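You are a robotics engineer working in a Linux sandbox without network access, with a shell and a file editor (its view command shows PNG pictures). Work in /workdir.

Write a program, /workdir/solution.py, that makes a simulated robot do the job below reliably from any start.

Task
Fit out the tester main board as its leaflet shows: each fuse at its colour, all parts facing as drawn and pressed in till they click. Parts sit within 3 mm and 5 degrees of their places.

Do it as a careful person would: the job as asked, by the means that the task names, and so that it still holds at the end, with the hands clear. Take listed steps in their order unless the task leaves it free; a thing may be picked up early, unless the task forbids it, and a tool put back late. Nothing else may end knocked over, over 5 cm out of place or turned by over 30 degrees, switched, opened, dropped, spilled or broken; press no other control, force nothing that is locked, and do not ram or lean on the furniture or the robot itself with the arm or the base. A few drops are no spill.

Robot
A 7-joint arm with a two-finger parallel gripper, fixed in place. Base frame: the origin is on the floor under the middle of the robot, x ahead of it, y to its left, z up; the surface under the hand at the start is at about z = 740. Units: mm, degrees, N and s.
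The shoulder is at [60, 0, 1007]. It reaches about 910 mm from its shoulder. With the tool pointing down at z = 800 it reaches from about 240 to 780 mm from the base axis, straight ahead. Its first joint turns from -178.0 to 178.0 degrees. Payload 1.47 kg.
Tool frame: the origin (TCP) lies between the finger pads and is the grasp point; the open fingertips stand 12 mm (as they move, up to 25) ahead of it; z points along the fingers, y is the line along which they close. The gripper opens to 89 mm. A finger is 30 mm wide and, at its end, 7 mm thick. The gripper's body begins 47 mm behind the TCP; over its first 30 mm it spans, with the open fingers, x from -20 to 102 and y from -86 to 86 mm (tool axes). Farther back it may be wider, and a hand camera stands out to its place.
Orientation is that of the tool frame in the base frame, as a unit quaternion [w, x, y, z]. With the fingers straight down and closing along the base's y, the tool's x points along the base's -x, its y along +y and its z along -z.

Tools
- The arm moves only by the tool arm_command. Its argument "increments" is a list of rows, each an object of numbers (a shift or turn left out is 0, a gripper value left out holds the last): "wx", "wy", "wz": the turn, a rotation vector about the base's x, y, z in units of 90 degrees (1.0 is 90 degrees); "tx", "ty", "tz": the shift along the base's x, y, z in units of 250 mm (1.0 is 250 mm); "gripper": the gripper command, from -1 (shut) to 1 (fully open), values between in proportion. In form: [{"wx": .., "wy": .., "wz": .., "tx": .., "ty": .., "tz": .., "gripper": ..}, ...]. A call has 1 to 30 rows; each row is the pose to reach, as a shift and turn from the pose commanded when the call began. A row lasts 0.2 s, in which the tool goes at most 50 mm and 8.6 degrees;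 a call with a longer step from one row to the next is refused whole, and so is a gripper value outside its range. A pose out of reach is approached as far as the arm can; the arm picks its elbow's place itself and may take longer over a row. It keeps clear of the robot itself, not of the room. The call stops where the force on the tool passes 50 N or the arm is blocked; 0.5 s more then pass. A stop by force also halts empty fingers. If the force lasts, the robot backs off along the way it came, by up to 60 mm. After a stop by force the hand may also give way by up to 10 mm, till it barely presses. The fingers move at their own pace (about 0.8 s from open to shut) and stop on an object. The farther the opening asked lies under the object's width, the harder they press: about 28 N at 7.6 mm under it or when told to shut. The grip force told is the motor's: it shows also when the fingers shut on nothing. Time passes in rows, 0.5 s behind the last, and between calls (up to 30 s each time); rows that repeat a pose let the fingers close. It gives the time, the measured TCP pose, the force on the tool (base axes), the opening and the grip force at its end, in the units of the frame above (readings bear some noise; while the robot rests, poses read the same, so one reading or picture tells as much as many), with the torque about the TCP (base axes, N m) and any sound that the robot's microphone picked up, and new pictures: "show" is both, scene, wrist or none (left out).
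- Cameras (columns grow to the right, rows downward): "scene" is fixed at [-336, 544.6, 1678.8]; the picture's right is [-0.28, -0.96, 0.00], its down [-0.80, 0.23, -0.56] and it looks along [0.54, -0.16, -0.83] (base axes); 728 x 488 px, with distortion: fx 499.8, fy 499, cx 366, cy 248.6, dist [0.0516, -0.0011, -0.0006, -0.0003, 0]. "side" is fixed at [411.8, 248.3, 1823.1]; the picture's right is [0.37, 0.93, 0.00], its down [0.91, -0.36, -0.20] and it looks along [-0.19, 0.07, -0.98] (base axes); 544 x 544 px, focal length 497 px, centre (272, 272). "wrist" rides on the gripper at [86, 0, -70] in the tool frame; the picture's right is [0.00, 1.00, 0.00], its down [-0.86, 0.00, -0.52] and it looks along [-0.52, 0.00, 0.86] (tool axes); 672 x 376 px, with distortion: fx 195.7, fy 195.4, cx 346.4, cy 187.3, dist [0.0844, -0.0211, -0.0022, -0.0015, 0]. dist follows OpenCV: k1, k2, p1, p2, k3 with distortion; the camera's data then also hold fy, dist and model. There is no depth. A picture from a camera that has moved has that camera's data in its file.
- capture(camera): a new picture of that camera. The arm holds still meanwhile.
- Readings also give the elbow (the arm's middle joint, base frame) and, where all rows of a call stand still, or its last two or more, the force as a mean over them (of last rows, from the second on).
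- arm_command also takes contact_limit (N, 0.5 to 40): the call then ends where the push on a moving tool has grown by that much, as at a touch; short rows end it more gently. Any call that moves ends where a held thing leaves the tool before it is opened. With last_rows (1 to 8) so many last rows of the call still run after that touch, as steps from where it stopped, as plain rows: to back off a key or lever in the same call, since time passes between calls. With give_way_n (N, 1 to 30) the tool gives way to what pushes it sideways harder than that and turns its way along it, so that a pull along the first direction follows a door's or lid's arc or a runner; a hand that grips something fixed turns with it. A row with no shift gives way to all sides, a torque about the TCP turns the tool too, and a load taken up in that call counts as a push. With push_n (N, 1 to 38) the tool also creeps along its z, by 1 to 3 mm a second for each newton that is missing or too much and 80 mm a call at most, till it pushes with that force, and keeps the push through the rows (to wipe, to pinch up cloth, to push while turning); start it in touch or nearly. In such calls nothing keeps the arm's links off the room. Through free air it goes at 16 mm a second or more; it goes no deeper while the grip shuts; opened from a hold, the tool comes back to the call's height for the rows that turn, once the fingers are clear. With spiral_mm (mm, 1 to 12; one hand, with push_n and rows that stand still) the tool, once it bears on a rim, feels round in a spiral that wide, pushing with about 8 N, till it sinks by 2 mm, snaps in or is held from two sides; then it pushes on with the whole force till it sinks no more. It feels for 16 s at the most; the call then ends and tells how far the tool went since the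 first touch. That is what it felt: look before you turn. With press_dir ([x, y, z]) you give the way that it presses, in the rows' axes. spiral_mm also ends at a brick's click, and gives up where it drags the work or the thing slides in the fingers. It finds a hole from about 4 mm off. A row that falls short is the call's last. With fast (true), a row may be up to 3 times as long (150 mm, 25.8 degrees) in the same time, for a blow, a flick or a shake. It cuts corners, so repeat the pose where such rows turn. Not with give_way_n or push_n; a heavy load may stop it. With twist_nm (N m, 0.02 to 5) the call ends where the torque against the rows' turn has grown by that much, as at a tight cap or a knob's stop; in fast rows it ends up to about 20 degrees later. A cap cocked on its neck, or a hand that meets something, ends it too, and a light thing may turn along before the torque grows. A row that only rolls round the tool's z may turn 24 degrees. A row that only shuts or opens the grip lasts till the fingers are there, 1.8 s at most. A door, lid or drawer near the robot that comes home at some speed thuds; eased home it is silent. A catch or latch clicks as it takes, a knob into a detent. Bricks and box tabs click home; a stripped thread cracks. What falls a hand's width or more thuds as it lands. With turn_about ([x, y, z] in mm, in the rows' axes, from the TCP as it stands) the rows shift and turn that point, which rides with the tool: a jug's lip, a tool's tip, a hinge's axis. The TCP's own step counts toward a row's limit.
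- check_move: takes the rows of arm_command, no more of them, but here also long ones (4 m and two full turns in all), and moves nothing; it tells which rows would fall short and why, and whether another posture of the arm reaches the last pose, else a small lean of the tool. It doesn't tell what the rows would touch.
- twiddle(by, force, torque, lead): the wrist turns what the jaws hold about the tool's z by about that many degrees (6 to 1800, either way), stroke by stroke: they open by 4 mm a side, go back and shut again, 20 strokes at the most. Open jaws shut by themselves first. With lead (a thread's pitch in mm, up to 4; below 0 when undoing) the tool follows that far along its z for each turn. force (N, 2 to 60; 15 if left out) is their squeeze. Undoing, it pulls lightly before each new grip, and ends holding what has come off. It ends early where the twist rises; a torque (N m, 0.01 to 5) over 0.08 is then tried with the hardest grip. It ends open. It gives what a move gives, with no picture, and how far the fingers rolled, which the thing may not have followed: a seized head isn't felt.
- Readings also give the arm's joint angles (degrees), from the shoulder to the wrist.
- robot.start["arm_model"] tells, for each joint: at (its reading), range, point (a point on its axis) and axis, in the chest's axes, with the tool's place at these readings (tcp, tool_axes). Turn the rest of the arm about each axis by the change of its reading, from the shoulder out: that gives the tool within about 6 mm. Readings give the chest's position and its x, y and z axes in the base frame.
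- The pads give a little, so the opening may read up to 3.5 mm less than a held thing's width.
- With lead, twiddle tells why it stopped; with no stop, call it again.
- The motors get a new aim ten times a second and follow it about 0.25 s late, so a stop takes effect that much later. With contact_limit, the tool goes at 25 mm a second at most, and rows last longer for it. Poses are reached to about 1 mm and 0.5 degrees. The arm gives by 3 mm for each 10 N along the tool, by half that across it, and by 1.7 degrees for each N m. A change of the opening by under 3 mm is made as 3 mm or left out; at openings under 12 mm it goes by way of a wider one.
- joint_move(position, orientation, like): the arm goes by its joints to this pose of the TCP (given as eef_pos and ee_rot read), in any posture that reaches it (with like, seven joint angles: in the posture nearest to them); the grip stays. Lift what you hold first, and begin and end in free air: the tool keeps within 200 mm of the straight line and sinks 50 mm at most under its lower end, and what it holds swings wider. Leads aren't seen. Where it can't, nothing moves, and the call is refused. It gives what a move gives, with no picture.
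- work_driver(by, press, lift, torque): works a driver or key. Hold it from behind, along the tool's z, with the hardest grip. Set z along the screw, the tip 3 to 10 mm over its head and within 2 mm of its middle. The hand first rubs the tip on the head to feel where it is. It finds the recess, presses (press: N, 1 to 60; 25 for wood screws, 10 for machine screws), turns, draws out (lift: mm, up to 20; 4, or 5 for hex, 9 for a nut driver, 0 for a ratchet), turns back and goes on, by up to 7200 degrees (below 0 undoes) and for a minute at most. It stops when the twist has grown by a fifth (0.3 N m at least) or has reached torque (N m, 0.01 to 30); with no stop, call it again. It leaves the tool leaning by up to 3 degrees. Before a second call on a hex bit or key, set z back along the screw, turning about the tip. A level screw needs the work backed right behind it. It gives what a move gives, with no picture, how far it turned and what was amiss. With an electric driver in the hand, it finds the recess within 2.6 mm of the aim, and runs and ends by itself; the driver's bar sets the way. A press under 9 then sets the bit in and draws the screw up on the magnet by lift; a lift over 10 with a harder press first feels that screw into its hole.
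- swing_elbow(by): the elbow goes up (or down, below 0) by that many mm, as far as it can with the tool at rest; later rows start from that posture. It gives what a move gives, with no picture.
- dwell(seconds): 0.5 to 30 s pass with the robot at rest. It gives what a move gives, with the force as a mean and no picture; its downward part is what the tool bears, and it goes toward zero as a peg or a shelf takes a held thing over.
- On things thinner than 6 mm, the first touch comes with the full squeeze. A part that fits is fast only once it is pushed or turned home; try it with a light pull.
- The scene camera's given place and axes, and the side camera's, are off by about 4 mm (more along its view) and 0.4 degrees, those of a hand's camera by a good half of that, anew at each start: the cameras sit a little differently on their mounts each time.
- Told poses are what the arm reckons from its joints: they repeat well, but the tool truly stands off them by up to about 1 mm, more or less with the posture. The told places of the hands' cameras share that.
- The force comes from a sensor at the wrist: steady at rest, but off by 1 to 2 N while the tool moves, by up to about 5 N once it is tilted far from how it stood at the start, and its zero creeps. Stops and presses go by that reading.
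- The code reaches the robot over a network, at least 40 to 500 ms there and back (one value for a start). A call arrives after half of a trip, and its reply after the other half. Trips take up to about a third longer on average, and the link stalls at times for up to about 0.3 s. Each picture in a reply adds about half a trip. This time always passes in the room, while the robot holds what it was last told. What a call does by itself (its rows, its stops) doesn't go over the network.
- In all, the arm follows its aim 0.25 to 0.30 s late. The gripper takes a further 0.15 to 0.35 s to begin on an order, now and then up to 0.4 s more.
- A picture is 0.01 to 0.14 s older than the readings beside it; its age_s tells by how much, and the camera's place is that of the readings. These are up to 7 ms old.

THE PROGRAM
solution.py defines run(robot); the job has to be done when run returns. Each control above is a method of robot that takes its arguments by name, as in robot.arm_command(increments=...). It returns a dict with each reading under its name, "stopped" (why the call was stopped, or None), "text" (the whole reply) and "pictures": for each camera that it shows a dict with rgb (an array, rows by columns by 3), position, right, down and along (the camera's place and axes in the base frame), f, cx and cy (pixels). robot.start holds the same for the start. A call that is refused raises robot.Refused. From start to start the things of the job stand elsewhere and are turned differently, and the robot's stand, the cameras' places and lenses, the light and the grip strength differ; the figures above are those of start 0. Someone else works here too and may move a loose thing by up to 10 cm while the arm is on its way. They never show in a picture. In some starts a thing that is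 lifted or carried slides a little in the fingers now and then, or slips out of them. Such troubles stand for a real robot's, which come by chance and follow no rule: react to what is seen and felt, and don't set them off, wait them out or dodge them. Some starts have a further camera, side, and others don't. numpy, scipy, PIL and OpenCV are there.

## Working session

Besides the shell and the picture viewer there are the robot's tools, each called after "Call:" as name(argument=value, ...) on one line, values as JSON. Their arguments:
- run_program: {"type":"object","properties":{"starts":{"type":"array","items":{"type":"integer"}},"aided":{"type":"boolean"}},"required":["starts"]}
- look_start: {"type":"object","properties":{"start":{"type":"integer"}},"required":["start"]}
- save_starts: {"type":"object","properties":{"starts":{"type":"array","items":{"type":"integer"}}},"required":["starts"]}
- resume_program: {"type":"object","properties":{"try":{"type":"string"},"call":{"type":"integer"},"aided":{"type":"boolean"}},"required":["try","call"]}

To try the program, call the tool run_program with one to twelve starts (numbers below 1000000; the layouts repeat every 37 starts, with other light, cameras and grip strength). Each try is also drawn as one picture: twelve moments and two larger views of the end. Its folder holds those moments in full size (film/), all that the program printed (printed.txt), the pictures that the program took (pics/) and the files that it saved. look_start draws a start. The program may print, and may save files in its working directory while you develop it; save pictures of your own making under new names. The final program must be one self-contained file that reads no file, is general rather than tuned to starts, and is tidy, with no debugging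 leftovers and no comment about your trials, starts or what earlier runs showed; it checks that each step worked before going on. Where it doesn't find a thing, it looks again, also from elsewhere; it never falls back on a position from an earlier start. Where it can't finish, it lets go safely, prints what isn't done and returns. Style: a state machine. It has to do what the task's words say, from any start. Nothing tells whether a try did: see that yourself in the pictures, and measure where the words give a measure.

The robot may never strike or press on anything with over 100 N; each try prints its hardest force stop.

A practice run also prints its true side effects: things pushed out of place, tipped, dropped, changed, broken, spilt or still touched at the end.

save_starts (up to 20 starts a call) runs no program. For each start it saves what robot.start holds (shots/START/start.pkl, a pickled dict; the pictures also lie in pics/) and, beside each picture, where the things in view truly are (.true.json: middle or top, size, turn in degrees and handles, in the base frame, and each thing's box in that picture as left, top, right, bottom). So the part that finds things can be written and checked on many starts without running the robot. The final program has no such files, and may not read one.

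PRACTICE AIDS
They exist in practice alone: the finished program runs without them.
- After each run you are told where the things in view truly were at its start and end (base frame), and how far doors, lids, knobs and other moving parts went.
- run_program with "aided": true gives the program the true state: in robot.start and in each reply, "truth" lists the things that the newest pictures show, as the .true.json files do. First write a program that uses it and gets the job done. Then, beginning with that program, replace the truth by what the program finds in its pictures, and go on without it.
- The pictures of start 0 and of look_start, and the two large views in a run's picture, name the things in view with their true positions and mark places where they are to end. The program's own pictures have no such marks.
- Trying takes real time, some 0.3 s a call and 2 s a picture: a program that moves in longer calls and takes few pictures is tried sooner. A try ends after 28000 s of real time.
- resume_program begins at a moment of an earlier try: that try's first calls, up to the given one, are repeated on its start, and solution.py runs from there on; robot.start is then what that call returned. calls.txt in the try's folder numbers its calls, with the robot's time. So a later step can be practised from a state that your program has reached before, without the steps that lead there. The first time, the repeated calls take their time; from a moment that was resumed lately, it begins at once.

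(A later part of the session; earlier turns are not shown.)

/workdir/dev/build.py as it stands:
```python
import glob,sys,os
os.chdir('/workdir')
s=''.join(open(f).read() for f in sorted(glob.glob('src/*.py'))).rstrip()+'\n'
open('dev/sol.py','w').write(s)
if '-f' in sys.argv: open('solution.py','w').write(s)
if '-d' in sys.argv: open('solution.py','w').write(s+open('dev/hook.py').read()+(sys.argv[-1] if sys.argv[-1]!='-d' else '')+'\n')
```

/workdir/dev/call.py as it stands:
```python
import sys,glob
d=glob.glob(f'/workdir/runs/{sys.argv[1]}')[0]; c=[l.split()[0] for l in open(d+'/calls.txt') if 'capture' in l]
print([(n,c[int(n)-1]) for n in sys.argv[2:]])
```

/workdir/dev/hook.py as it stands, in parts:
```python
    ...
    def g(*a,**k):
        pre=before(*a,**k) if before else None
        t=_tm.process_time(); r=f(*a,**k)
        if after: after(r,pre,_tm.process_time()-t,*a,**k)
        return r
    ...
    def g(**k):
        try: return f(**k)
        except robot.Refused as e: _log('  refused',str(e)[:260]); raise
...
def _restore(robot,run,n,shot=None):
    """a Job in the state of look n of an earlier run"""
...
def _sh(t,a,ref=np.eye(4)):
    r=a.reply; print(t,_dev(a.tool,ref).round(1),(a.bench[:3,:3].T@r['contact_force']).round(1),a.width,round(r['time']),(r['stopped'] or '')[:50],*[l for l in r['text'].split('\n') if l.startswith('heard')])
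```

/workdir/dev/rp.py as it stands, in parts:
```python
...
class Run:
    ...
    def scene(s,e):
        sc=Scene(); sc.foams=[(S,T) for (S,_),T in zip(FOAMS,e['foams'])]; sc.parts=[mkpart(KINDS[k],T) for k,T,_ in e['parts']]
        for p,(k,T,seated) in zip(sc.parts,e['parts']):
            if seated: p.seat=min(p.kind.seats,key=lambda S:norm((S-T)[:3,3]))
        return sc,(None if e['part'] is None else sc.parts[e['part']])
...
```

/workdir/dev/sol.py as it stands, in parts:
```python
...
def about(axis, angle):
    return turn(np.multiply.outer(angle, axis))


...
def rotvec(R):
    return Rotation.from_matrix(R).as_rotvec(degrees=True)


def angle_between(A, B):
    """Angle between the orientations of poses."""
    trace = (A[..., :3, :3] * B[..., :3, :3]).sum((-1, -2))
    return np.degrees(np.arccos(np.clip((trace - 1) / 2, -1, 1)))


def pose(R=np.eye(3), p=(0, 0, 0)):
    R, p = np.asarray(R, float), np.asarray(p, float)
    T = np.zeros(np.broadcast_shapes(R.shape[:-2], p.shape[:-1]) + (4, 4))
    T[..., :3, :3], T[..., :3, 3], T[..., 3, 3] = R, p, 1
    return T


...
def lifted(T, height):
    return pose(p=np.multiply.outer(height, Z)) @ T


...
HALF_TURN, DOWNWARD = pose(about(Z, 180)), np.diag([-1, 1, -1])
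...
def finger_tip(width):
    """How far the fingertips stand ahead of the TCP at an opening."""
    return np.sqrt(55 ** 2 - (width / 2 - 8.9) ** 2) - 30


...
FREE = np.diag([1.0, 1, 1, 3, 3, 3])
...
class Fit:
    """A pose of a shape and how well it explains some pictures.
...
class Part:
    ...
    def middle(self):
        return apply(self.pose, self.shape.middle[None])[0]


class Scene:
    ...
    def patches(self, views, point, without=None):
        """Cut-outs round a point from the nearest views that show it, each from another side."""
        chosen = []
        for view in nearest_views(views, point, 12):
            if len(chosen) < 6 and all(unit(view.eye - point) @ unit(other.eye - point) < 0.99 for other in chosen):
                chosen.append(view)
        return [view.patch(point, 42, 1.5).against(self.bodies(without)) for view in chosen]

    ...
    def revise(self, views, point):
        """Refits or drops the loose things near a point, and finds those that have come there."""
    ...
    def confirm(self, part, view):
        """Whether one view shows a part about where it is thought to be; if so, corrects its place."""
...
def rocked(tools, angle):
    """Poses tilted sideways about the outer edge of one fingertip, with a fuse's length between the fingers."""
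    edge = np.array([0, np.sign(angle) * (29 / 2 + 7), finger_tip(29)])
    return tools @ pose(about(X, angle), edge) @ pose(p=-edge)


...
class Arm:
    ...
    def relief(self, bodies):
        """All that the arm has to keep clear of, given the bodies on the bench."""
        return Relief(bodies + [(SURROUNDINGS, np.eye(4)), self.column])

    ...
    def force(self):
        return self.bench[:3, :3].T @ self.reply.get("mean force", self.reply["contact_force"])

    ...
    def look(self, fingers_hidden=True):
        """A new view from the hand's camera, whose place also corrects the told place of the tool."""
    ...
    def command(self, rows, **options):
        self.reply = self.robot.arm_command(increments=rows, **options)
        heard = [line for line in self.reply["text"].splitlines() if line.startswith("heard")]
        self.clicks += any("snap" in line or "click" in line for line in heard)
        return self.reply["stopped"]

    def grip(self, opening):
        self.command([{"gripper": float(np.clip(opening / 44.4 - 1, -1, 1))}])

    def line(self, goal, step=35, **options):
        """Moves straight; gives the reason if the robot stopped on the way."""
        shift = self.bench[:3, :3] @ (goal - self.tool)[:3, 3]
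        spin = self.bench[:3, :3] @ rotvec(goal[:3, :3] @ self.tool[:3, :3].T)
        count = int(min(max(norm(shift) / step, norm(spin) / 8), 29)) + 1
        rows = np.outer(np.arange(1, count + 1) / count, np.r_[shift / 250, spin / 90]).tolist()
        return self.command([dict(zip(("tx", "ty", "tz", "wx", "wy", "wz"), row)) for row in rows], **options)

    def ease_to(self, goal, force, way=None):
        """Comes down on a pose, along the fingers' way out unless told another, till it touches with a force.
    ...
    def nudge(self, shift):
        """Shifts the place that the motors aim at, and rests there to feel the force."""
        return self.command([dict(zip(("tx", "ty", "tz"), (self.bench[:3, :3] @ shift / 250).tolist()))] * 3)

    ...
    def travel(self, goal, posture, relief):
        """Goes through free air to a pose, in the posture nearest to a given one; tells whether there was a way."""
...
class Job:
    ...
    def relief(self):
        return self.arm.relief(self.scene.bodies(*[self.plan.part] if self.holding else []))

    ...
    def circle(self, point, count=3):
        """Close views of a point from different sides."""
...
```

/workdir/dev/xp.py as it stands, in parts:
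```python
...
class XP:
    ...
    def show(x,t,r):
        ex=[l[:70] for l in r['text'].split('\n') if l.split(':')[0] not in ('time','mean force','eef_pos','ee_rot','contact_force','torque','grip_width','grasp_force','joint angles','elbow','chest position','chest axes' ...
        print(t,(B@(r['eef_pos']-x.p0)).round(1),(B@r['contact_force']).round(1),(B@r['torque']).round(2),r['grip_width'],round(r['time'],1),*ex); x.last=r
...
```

```bash
cd /workdir; cat > /tmp/t4.py <<'E'
def _where(j,p):
    v=j.circle(p.middle,2); pt=j.scene.patches(v,p.middle,p); f=Fit(p.shape,pt,p.pose,FREE); p.pose=f.pose
    print('part',p.middle.round(1),p.pose[2,:3].round(2),round(f.quality,1))
def run(robot):
    j=_restore(robot,'028_start48',23); a=j.arm; p=j.part; g=j.e['grasp']; q0=a.joints; T0=a.tool
    print(p.middle.round(1))
    for rep in range(2):
        tool=p.pose@g['pose']; a.ease_to(tool,4); a.grip(0); a.nudge(np.zeros(3)); z=a.force; _sh('grip',a,tool); print(a.reply['grasp_force'])
        for k in range(8):
            for i in range(6):
                if (a.force-z)[2]<-27 or a.width<5: break
                a.nudge(np.r_[np.clip((a.force-z)[:2]/6,-1,1),2.2])
            _sh('pull',a,tool)
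            a.reply=robot.dwell(seconds=8); _sh('  dwell',a,tool)
            if a.width<5 or (a.tool-tool)[2,3]>14: break
        a.grip(42); a.line(lifted(a.tool,30)); _where(j,p)
        a.grip(42); a.travel(T0,q0,j.relief())
E
python3 dev/build.py -d "$(cat /tmp/t4.py)"; python3 dev/call.py 027_start7 22
```

```text
[('22', '57')]
```

Call:
resume_program(try="028_start48", call=49)

```text
start 48: the program ran to its end; ended at 298 s after 64 calls; force stops 0; side effects: none; picture: runs/029_start48/film.png
truly, at the start (base frame, mm): load module middle [307.0, 384.0, 768.0], turned 87.0 degrees; load module middle [363.0, 182.0, 754.0], turned -166.0 degrees; load module middle [373.0, 395.0, 758.0], turned -119.0 degrees; load module middle [609.0, 350.0, 754.0], turned -78.0 degrees; blue relay middle [234.0, 599.0, 775.0], turned -48.0 degrees; blue relay middle [196.0, 662.0, 757.0], turned -59.0 degrees; blue relay middle [28.0, 778.0, 751.0], turned -166.0 degrees; blue relay middle [121.0, 439.0, 751.0], turned -42.0 degrees; green blade fuse middle [81.0, 528.0, 744.0], turned -140.0 degrees; red blade fuse middle [-25.0, 733.0, 744.0], turned 27.0 degrees; yellow blade fuse middle [90.0, 646.0, 765.0], turned -45.0 degrees; orange blade fuse middle [18.0, 665.0, 765.0], turned -45.0 degrees; green terminal block middle [186.0, 367.0, 747.0], turned -62.0 degrees; green terminal block middle [469.0, 172.0, 747.0], turned 173.0 degrees; green terminal block middle [298.0, 213.0, 747.0], turned 133.0 degrees; green terminal block middle [379.0, 225.0, 747.0], turned 34.0 degrees
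truly, at the end (base frame, mm): load module middle [307.0, 384.0, 768.0], turned 87.0 degrees; load module middle [363.0, 182.0, 754.0], turned -166.0 degrees; load module middle [373.0, 395.0, 758.0], turned -119.0 degrees; load module middle [609.0, 350.0, 754.0], turned -78.0 degrees; blue relay middle [234.0, 599.0, 779.0], turned -45.0 degrees; blue relay middle [196.0, 662.0, 757.0], turned -59.0 degrees; blue relay middle [28.0, 778.0, 751.0], turned -166.0 degrees; blue relay middle [121.0, 439.0, 751.0], turned -42.0 degrees; green blade fuse middle [81.0, 528.0, 744.0], turned -140.0 degrees; red blade fuse middle [-25.0, 733.0, 744.0], turned 27.0 degrees; yellow blade fuse middle [90.0, 646.0, 765.0], turned -45.0 degrees; orange blade fuse middle [18.0, 665.0, 765.0], turned -45.0 degrees; green terminal block middle [186.0, 367.0, 747.0], turned -62.0 degrees; green terminal block middle [469.0, 172.0, 747.0], turned 173.0 degrees; green terminal block middle [298.0, 213.0, 747.0], turned 133.0 degrees; green terminal block middle [379.0, 225.0, 747.0], turned 34.0 degrees
[-88.1  54.   21.5]
grip [ 0.1 -0.3  0.6 -0.1 -0.2  0.3] [-0.4  0.8  0.9] 27.9 102 
28.0
pull [ 0.1 -0.3  0.8 -0.4 -0.4  0.5] [ -3.4   4.8 -17.3] 27.9 109 
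  dwell [ 0.1 -0.2  0.9 -0.5 -0.4  0.7] [ -3.2   4.7 -17. ] 27.9 118 
pull [ 0.1 -0.   1.2 -1.  -0.5  0.6] [ -4.1   6.1 -27.9] 27.9 123 
  dwell [-0.  -0.1  1.5 -1.1 -0.6  0.6] [ -4.    5.9 -27.5] 27.9 131 
pull [-0.  -0.1  1.5 -1.1 -0.6  0.6] [ -4.    5.9 -27.5] 27.9 131 
  dwell [-0.  -0.1  1.7 -1.1 -0.6  0.8] [ -4.    5.7 -27.1] 27.9 140 
pull [-0.  -0.1  1.7 -1.1 -0.6  0.8] [ -4.    5.7 -27.1] 27.9 140 
  dwell [-0.   0.1  1.8 -1.1 -0.6  0.8] [ -3.8   5.4 -26.8] 27.9 149 
pull [-0.   0.1  1.8 -1.1 -0.6  0.8] [ -3.8   5.4 -26.8] 27.9 149 
  dwell [-0.1 -0.   2.  -1.1 -0.6  0.8] [ -3.7   5.4 -26.6] 27.9 157 
pull [-0.1 -0.   2.  -1.1 -0.6  0.8] [ -3.7   5.4 -26.6] 27.9 157 
  dwell [-0.  -0.1  2.2 -1.1 -0.6  0.8] [ -3.5   5.2 -26.3] 27.9 166 
pull [-0.  -0.1  2.2 -1.1 -0.6  0.8] [ -3.5   5.2 -26.3] 27.9 166 
  dwell [-0.  -0.1  2.3 -1.1 -0.6  0.9] [ -3.5   4.9 -25.9] 27.9 174 
pull [-0.3 -0.2  2.4 -1.2 -0.7  0.9] [ -3.2   4.7 -28.2] 27.9 176 
  dwell [-0.3 -0.2  2.7 -1.2 -0.7  0.9] [ -3.    4.5 -27.9] 27.9 184 
part [-87.7  54.6  23.5] [ 0.03 -0.    1.  ] 3.3
grip [-0.2  0.1 -0.5 -0.1  0.1 -0.1] [-2.2  0.4  0. ] 27.9 202 
27.5
pull [-0.6  0.2 -0.5 -0.4 -0.1  0. ] [ -5.1   4.8 -16.3] 27.9 210 
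  dwell [-0.6  0.2 -0.3 -0.4 -0.1  0.1] [ -5.    4.5 -16. ] 27.9 218 
pull [-1.2  0.2  1.4 -1.1 -0.7 -0. ] [ -4.7   4.5 -30.3] 27.9 224 
  dwell [-1.4  0.1  1.7 -1.1 -0.7  0.1] [ -4.7   4.1 -29.9] 27.9 233 
pull [-1.4  0.1  1.7 -1.1 -0.7  0.1] [ -4.7   4.1 -29.9] 27.9 233 
  dwell [-1.4  0.1  1.9 -1.2 -0.8  0.2] [ -4.4   3.7 -29.4] 27.9 242 
pull [-1.4  0.1  1.9 -1.2 -0.8  0.2] [ -4.4   3.7 -29.4] 27.9 242 
  dwell [-1.3 -0.1  2.3 -1.2 -0.8  0.3] [ -4.2   3.4 -28.9] 27.9 250 
pull [-1.3 -0.1  2.3 -1.2 -0.8  0.3] [ -4.2   3.4 -28.9] 27.9 250 
  dwell [-1.4 -0.2  2.5 -1.2 -0.8  0.3] [ -4.    2.9 -28.5] 27.9 259 
pull [-1.4 -0.2  2.5 -1.2 -0.8  0.3] [ -4.    2.9 -28.5] 27.9 259 
  dwell [-1.3 -0.3  2.7 -1.2 -0.8  0.3] [ -3.9   2.6 -28. ] 27.9 267 
pull [-1.3 -0.3  2.7 -1.2 -0.8  0.3] [ -3.9   2.6 -28. ] 27.9 267 
  dwell [-1.2 -0.3  3.  -1.2 -0.8  0.4] [ -2.8   0.  -25.9] 27.9 276 
pull [-1.2 -0.3  3.1 -1.3 -0.8  0.4] [ -3.8   1.7 -29. ] 27.9 277 
  dwell [-1.2 -0.4  3.3 -1.2 -0.8  0.4] [ -3.7   1.6 -28.8] 27.9 286 
part [-88.2  54.3  24.9] [0.05 0.01 1.  ] 3.4
```

```bash
cd /workdir; cat > /tmp/t5.py <<'E'
def _where(j,p):
    v=j.circle(p.middle,2); j.scene.revise(v,p.middle); p=min(j.scene.parts,key=lambda q:norm(q.middle-p.middle)+99*(q.kind is not p.kind))
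    F=j.scene.foams[0][1]; print('part',p.middle.round(1),p.pose[2,:3].round(2),round(p.fit.quality,1),'foam',F[:2,3].round(),rotvec(F[:3,:3]).round(1)); return p
def _tw(a,shift,spin,n=3):
    R=a.bench[:3,:3]; return a.command([dict(zip(("tx","ty","tz","wx","wy","wz"),np.r_[R@shift/250,R@spin/90].tolist()))]*n)
def run(robot):
    j=_restore(robot,'027_start7',22); a=j.arm; p=j.part; g=j.e['grasp']; q0=a.joints; T0=a.tool
    print(p.middle.round(1))
    tq=lambda:a.bench[:3,:3].T@a.reply['torque']
    tool=lifted(p.pose@g['pose'],-2.5); a.ease_to(lifted(tool,-1.5),4); 
    side=np.sign(tool[:3,1]@(j.scene.foams[0][1]-tool)[:3,3])
    z=np.zeros(3)
    for rep in range(3):
        a.grip(0); 
        for k in range(3):
            _tw(a,np.r_[0,0,np.clip((a.force[2]-12)/4,-2,2)],np.zeros(3),8); _sh(f'grip {tq()@tool[:3,0]:.2f}',a,tool)
        for k in range(8):
            T=a.tool; N=rocked(T,side*1.2); f=a.force
            _tw(a,(N-T)[:3,3]+np.r_[np.clip(f[:2]/8,-.5,.5),np.clip((f[2]-12)/4,-1,1)],rotvec(N[:3,:3]@T[:3,:3].T)); t1=tq()@tool[:3,0]
            a.reply=robot.dwell(seconds=3); _sh(f'  {t1:.2f} {tq()@tool[:3,0]:.2f}',a,tool)
        _tw(a,np.r_[0,0,2.5],np.zeros(3)); a.grip(42); _sh('open',a,tool); a.line(lifted(tool,2),5); _sh('up',a,tool); a.line(lifted(tool,0),5); _sh('down',a,tool)
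    a.line(lifted(a.tool,30)); _where(j,p)
E
python3 dev/build.py -d "$(cat /tmp/t5.py)"
```

```text
(no output)
```

Call:
resume_program(try="027_start7", call=57)

```text
start 7: the program ran to its end; ended at 269 s after 82 calls; force stops 3, the hardest at 50 N; side effects: none; picture: runs/030_start7/film.png
truly, at the start (base frame, mm): load module middle [556.0, 337.0, 752.0], turned 135.0 degrees; load module middle [482.0, 98.0, 754.0], turned 88.0 degrees; load module middle [721.0, 250.0, 754.0], turned -129.0 degrees; load module middle [486.0, 213.0, 756.0], turned -169.0 degrees; blue relay middle [306.0, 633.0, 751.0], turned -138.0 degrees; blue relay middle [393.0, 212.0, 751.0], turned -144.0 degrees; blue relay middle [52.0, 516.0, 751.0], turned -41.0 degrees; blue relay middle [179.0, 640.0, 751.0], turned 126.0 degrees; green blade fuse middle [195.0, 367.0, 744.0], turned 146.0 degrees; red blade fuse middle [169.0, 549.0, 765.0], turned 51.0 degrees; yellow blade fuse middle [290.0, 475.0, 750.0], turned 32.0 degrees; orange blade fuse middle [158.0, 612.0, 744.0], turned 7.0 degrees; green terminal block middle [563.0, 272.0, 747.0], turned -54.0 degrees; green terminal block middle [657.0, 283.0, 747.0], turned 55.0 degrees; green terminal block middle [370.0, 251.0, 755.0], turned 46.0 degrees; green terminal block middle [649.0, 68.0, 747.0], turned -161.0 degrees
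truly, at the end (base frame, mm): load module middle [556.0, 337.0, 752.0], turned 135.0 degrees; load module middle [482.0, 98.0, 754.0], turned 88.0 degrees; load module middle [721.0, 250.0, 754.0], turned -129.0 degrees; load module middle [486.0, 213.0, 756.0], turned -169.0 degrees; blue relay middle [306.0, 633.0, 751.0], turned -138.0 degrees; blue relay middle [393.0, 212.0, 751.0], turned -144.0 degrees; blue relay middle [52.0, 516.0, 751.0], turned -41.0 degrees; blue relay middle [179.0, 640.0, 751.0], turned 126.0 degrees; green blade fuse middle [204.0, 376.0, 744.0], turned 115.0 degrees; red blade fuse middle [155.0, 499.0, 765.0], turned 55.0 degrees; yellow blade fuse middle [288.0, 468.0, 751.0], turned 48.0 degrees; orange blade fuse middle [158.0, 612.0, 744.0], turned 7.0 degrees; green terminal block middle [563.0, 272.0, 747.0], turned -54.0 degrees; green terminal block middle [657.0, 283.0, 747.0], turned 55.0 degrees; green terminal block middle [370.0, 251.0, 755.0], turned 46.0 degrees; green terminal block middle [649.0, 68.0, 747.0], turned -161.0 degrees
1  2.6  0.7  0.1] [-1.1  2.5  3.5] 29.7 133 
  0.39 0.63 [-1.2 -0.7  1.1  3.7  0.8  0. ] [-0.3  0.   7.7] 30.0 138 
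  -0.02 0.00 [-1.2 -3.9 -0.5  5.3  0.8  0.1] [-0.1  0.4  2.4] 0.0 143 
  0.03 0.02 [-1.2 -4.5 -0.5  6.6  0.9  0.2] [ 0.4 -0.6  4. ] 0.0 148 
  0.04 0.02 [-0.8 -5.  -0.8  7.7  1.   0.2] [ 0.2 -0.2  4.5] 0.0 153 
open [-1.2 -3.7  1.8  7.8  1.   0.2] [0.1 0.5 2.5] 41.6 156 
up [-0.5 -1.   0.9 -0.   0.1  0.2] [ 0.4  0.4 -0.2] 41.6 157 
down [ 1.  -0.5 -0.5 -0.1 -0.  -0.3] [ 0.3  0.1 -0. ] 41.6 158 
grip 0.02 [ 0.8 -0.4 -1.  -0.1 -0.  -0.3] [ 0.8 -0.9  2.5] 0.0 162 
grip 0.06 [ 0.7 -0.5 -1.  -0.1 -0.2 -0.3] [ 1.8 -2.7  5.6] 0.0 164 
grip 0.10 [ 0.6 -0.6 -1.  -0.1 -0.2 -0.3] [ 3.  -4.5  9.2] 0.0 166 
  0.10 0.10 [ 0.6 -1.  -1.   1.1 -0.1 -0.5] [ 2.  -2.6  8.8] 0.0 171 
  0.13 0.11 [ 0.6 -1.6 -1.   2.3 -0.   0. ] [ 2.8 -3.3 10.2] 0.0 176 
  0.07 0.06 [ 1.  -2.1 -0.8  3.8  0.7  0. ] [ 1.8 -1.1  9.7] 0.0 181 
  0.09 0.08 [ 1.  -2.6 -0.8  4.9  0.6 -0.2] [ 1.3 -1.1  8.9] 0.0 186 
  0.10 0.09 [ 1.  -3.2 -0.8  6.   0.5 -0.2] [ 1.2 -1.2  9.2] 0.0 190 
  0.05 0.10 [ 1.3 -3.6 -0.7  7.3  1.  -0.2] [ 1.9 -1.3 11.1] 0.0 195 
  0.04 0.02 [ 1.3 -4.  -0.7  8.5  0.9 -0.3] [ 0.8 -0.9 10.2] 0.0 200 
  0.03 0.02 [ 1.  -4.7 -0.8 10.2  1.1 -0.2] [ 1.1 -0.1  9.8] 0.0 205 
open [ 0.9 -4.4  2.  10.2  1.2 -0.1] [ 0.6 -0.4  4.1] 41.9 208 
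up [ 0.7 -1.5 -1.5 -0.5 -0.2  0.2] [-0.8 -0.5  4.5] 41.9 209 
down [ 0.6 -1.1 -1.5 -0.4 -0.2  0.2] [ 0.4 -1.4  3.4] 41.6 210 
grip 0.08 [ 0.8 -0.9 -0.9 -0.  -0.3 -0.1] [ 1.1 -3.4  9. ] 0.0 214 
grip 0.10 [ 0.7 -0.8 -0.9 -0.1 -0.2 -0.1] [ 1.8 -4.3 10.8] 0.0 217 
grip 0.07 [ 0.7 -0.8 -0.9 -0.  -0.3 -0.1] [ 1.9 -4.5 11. ] 0.0 219 
  -0.00 0.02 [ 1.  -1.2 -0.8  0.8  0.2 -0.1] [0.2 0.1 0.4] 0.0 224 
  0.05 0.04 [ 1.  -1.4 -0.8  1.9  0.4 -0.1] [ 0.5 -0.6  2.9] 0.0 229 
  0.05 0.05 [ 1.  -2.  -0.7  3.2  0.5 -0.1] [ 0.4 -1.2  3.2] 0.0 234 
  0.02 -0.00 [ 1.  -2.4 -0.9  4.5  0.7 -0.1] [ 0.1 -0.6  4. ] 0.0 238 
  0.03 0.05 [ 1.  -3.  -0.9  5.6  0.8 -0. ] [ 0.5 -1.1  5.4] 0.0 243 
  0.06 0.04 [ 1.3 -3.6 -0.4  6.9  0.9 -0.1] [ 0.6 -1.1  5.4] 0.0 248 
  0.08 0.06 [ 1.4 -4.  -0.4  8.3  1.  -0.1] [ 1.1 -1.6  7.3] 0.0 253 
  0.07 0.07 [ 1.1 -4.5 -0.7  9.3  1.  -0.1] [ 1.2 -2.3  9. ] 0.0 258 
open [ 0.8 -5.5 -0.8  9.1  1.3  0. ] [-0.4 -0.3  3.8] 43.2 261 
up [ 0.8 -0.9 -0.4  0.1  0.   0.1] [0.4 0.1 0.3] 42.2 262 
down [-0.   0.5  0.5  0.2  0.1  0. ] [ 0.6  0.2 -0.2] 42.2 262 
part [-272.7  -72.3   10.3] [-0.01  0.01  1.  ] 3.9 foam [-230.  -56.] [0. 0. 3.]
```

```bash
cd /workdir; head -14 runs/030_start7/printed.txt; grep '!!' runs/030_start7/log.txt | cut -c1-220; ls runs/030_start7/film; python3 - <<'E'
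from PIL import Image
import glob
fs=sorted(glob.glob('/workdir/runs/030_start7/film/*'))
print(Image.open(fs[0]).size)
E
```

```text
[-298.5  -26.6   11. ]
grip 0.05 [-1.1  0.3 -0.1  0.  -0.1  0.3] [-0.5  1.5  1.9] 28.7 111 
grip 0.34 [-0.8  0.5  0.2 -0.1 -0.2  0. ] [-0.8 -0.6  2.8] 29.7 112 stopped in row 3: the force on the tool passed its
grip -0.22 [-1.1  1.4  0.1 -0.  -0.   0. ] [ 0.8  1.8 -0.1] 28.7 114 
  0.07 -0.14 [-0.7  0.3  0.3  0.3  0.1  0. ] [ 0.4 -0.3  2.1] 28.7 119 the force on the tool passed its limit at 50 N (th
  0.28 0.23 [-1.3 -0.2  1.3  0.7  0.4 -0.2] [0.1 0.4 1.8] 29.0 124 the force on the tool passed its limit at 50 N (th
  0.58 0.50 [-0.6 -0.1  0.7  1.3  0.7 -0.3] [-0.1  1.2  2.3] 28.7 128 
  0.68 0.48 [-0.7 -0.4  1.1  2.6  0.7  0.1] [-1.1  2.5  3.5] 29.7 133 
  0.39 0.63 [-1.2 -0.7  1.1  3.7  0.8  0. ] [-0.3  0.   7.7] 30.0 138 
  -0.02 0.00 [-1.2 -3.9 -0.5  5.3  0.8  0.1] [-0.1  0.4  2.4] 0.0 143 
  0.03 0.02 [-1.2 -4.5 -0.5  6.6  0.9  0.2] [ 0.4 -0.6  4. ] 0.0 148 
  0.04 0.02 [-0.8 -5.  -0.8  7.7  1.   0.2] [ 0.2 -0.2  4.5] 0.0 153 
open [-1.2 -3.7  1.8  7.8  1.   0.2] [0.1 0.5 2.5] 41.6 156 
up [-0.5 -1.   0.9 -0.   0.1  0.2] [ 0.4  0.4 -0.2] 41.6 157 
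  !! stopped in row 3: the force on the tool passed its limit at 50 N (the readings are from after the st [] [-299,-26.1,31] w 29.70 F [-1,0.1,2.8] [75,31,4,106,-3,43,-60]
  !! stopped in row 3: the held thing left the tool; the commanded pose is now the measured one [] [-300,-31,30] w 0.00 F [0.3,0.2,2.7] [77,28,2,113,-6,35,-57]
  !! stopped in row 3: the held thing left the tool; the commanded pose is now the measured one [] [-297,-28.1,29.8] w 0.00 F [0.1,-0.2,2.3] [74,30,5,108,-4,41,-60]
00_0s.png
01_19s.png
02_31s.png
03_78s.png
04_95s.png
05_107s.png
06_128s.png
07_148s.png
08_176s.png
09_208s.png
10_234s.png
11_269s.png
(640, 400)
```

```bash
cd /workdir; cat > /tmp/t6.py <<'E'
def _where(j,p):
    v=j.circle(p.middle,3); j.scene.revise(v,p.middle); p=min(j.scene.parts,key=lambda q:norm(q.middle-p.middle)+99*(q.kind is not p.kind))
    F=j.scene.foams[0][1]; print('part',p.middle.round(1),p.pose[2,:3].round(2),round(p.fit.quality,1),'foam',F[:2,3].round(),rotvec(F[:3,:3]).round(1)); return p
def run(robot):
    import os
    s=os.getcwd().split("_")[-1]; name=('027_' if s=='start7' else '022_')+s; n=22 if s=='start7' else int([l for l in open(f"/workdir/runs/{name}/log.txt") if "confirm" in l][-1].split()[1])
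    j=_restore(robot,name,n); a=j.arm; p=j.part; j.scene.confirm(p,a.look()); P=p.pose
    print(p.middle.round(1),(inv(j.scene.foams[0][1])@P)[:3,3].round(1),rotvec((inv(j.scene.foams[0][1])@P)[:3,:3]).round())
    opts=[P@pose(about(Z,y)@DOWNWARD,(0,0,5+finger_tip(29))) for y in (90,-90)]
    tool=min(opts,key=lambda T:angle_between(T,a.tool)); a.line(lifted(tool,25)); a.grip(42); a.ease_to(tool,4)
    a.reply=robot.dwell(seconds=2); _sh('before',a,tool); print(a.reply['torque'],a.reply.get('mean force'))
    a.grip(0); a.line(lifted(tool,10),4)
    for k in range(8):
        a.reply=robot.dwell(seconds=30); _sh('hang',a,tool); print('   ',a.reply['torque'],a.reply.get('mean force'))
    a.line(tool,3); a.grip(42); a.line(lifted(a.tool,30)); _where(j,p)
E
python3 dev/build.py -d "$(cat /tmp/t6.py)"
```

```text
(no output)
```

Call:
resume_program(try="027_start7", call=57)

```text
start 7: the program ran to its end; ended at 369 s after 26 calls; force stops 0; side effects: none; picture: runs/031_start7/film.png
truly, at the start (base frame, mm): load module middle [556.0, 337.0, 752.0], turned 135.0 degrees; load module middle [482.0, 98.0, 754.0], turned 88.0 degrees; load module middle [721.0, 250.0, 754.0], turned -129.0 degrees; load module middle [486.0, 213.0, 756.0], turned -169.0 degrees; blue relay middle [306.0, 633.0, 751.0], turned -138.0 degrees; blue relay middle [393.0, 212.0, 751.0], turned -144.0 degrees; blue relay middle [52.0, 516.0, 751.0], turned -41.0 degrees; blue relay middle [179.0, 640.0, 751.0], turned 126.0 degrees; green blade fuse middle [195.0, 367.0, 744.0], turned 146.0 degrees; red blade fuse middle [169.0, 549.0, 765.0], turned 51.0 degrees; yellow blade fuse middle [290.0, 475.0, 750.0], turned 32.0 degrees; orange blade fuse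 middle [158.0, 612.0, 744.0], turned 7.0 degrees; green terminal block middle [563.0, 272.0, 747.0], turned -54.0 degrees; green terminal block middle [657.0, 283.0, 747.0], turned 55.0 degrees; green terminal block middle [370.0, 251.0, 755.0], turned 46.0 degrees; green terminal block middle [649.0, 68.0, 747.0], turned -161.0 degrees
truly, at the end (base frame, mm): load module middle [556.0, 337.0, 752.0], turned 135.0 degrees; load module middle [482.0, 98.0, 754.0], turned 88.0 degrees; load module middle [721.0, 250.0, 754.0], turned -129.0 degrees; load module middle [486.0, 213.0, 756.0], turned -169.0 degrees; blue relay middle [306.0, 633.0, 751.0], turned -138.0 degrees; blue relay middle [393.0, 212.0, 751.0], turned -144.0 degrees; blue relay middle [52.0, 516.0, 751.0], turned -41.0 degrees; blue relay middle [179.0, 640.0, 751.0], turned 126.0 degrees; green blade fuse middle [203.0, 379.0, 744.0], turned 105.0 degrees; red blade fuse middle [149.0, 560.0, 764.0], turned 50.0 degrees; yellow blade fuse middle [290.0, 475.0, 750.0], turned 32.0 degrees; orange blade fuse middle [152.0, 615.0, 744.0], turned 1.0 degrees; green terminal block middle [563.0, 272.0, 747.0], turned -54.0 degrees; green terminal block middle [657.0, 283.0, 747.0], turned 55.0 degrees; green terminal block middle [370.0, 251.0, 755.0], turned 46.0 degrees; green terminal block middle [649.0, 68.0, 747.0], turned -161.0 degrees
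[-298.4  -26.5   11. ] [-43.6  -3.1   6.6] [ 0. -0. 96.]
before [-0.3 -0.1  0.2  0.   0.1  0.2] [0.4 0.1 0. ] 43.6 110 
[0.03, 0.04, -0.01] [0.23, -0.24, -0.01]
hang [ 0.2  0.2 11.4 -0.3 -0.2 -0.2] [0.4 0.8 1.8] 28.7 144 
    [-0.06, -0.18, -0.07] [0.07, -0.25, 6.07]
hang [ 0.2  0.3 10.4 -0.3 -0.3 -0. ] [ 2.2 -0.5 10.1] 29.0 175 
    [0.07, -0.09, -0.01] [0.03, -0.19, 6.54]
hang [ 0.4  0.5  9.1 -0.3 -0.3 -0.2] [ 0.1 -0.   0. ] 0.0 206 
    [0.03, 0.01, -0.01] [0.11, -0.14, 2.08]
hang [ 0.4  0.5  9.1 -0.3 -0.3 -0.2] [ 0.1 -0.   0.1] 0.0 236 
    [0.02, 0.01, -0.01] [0.14, -0.12, -0.03]
hang [ 0.4  0.5  9.1 -0.3 -0.3 -0.2] [ 0.1 -0.   0.1] 0.0 267 
    [0.03, 0.01, 0.0] [0.06, -0.18, 0.02]
hang [ 0.4  0.5  9.1 -0.3 -0.3 -0.2] [ 0.1 -0.1 -0.1] 0.0 297 
    [0.04, 0.0, 0.0] [-0.02, -0.13, -0.1]
hang [ 0.4  0.5  9.1 -0.3 -0.3 -0.2] [ 0.1 -0.1  0. ] 0.0 328 
    [0.02, -0.01, -0.01] [-0.01, -0.07, -0.13]
hang [ 0.4  0.5  9.1 -0.3 -0.3 -0.2] [ 0.1  0.1 -0.3] 0.0 359 
    [0.01, 0.01, -0.01] [0.03, -0.07, -0.11]
part [-320.4  -33.2   10.8] [-0.01 -0.01  1.  ] 4.3 foam [-277.  -31.] [ 0.   0.  -1.2]
```

```bash
cd /workdir; head -3 runs/031_start7/printed.txt
```

```text
[-298.4  -26.5   11. ] [-43.6  -3.1   6.6] [ 0. -0. 96.]
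before [-0.3 -0.1  0.2  0.   0.1  0.2] [0.4 0.1 0. ] 43.6 110 
[0.03, 0.04, -0.01] [0.23, -0.24, -0.01]
```

```bash
cd /workdir; wc -l src/*.py; ls runs | tail -30
```

```text
    78 src/10_math.py
    42 src/15_paint.py
    26 src/16_paint.py
    94 src/20_shape.py
   111 src/22_models.py
    46 src/24_relief.py
   224 src/30_view.py
   117 src/32_bench.py
   298 src/34_parts.py
   296 src/40_arm.py
   317 src/50_plan.py
   426 src/60_job.py
  2075 total
018_start7
019_start7
020_start7
021_start7
022_start1
022_start13
022_start20
022_start9
023_start9
024_start9
025_start20
026_start20
027_start20
027_start5
027_start7
028_start37
028_start39
028_start40
028_start41
028_start42
028_start43
028_start45
028_start47
028_start48
028_start49
028_start50
028_start51
029_start48
030_start7
031_start7
```

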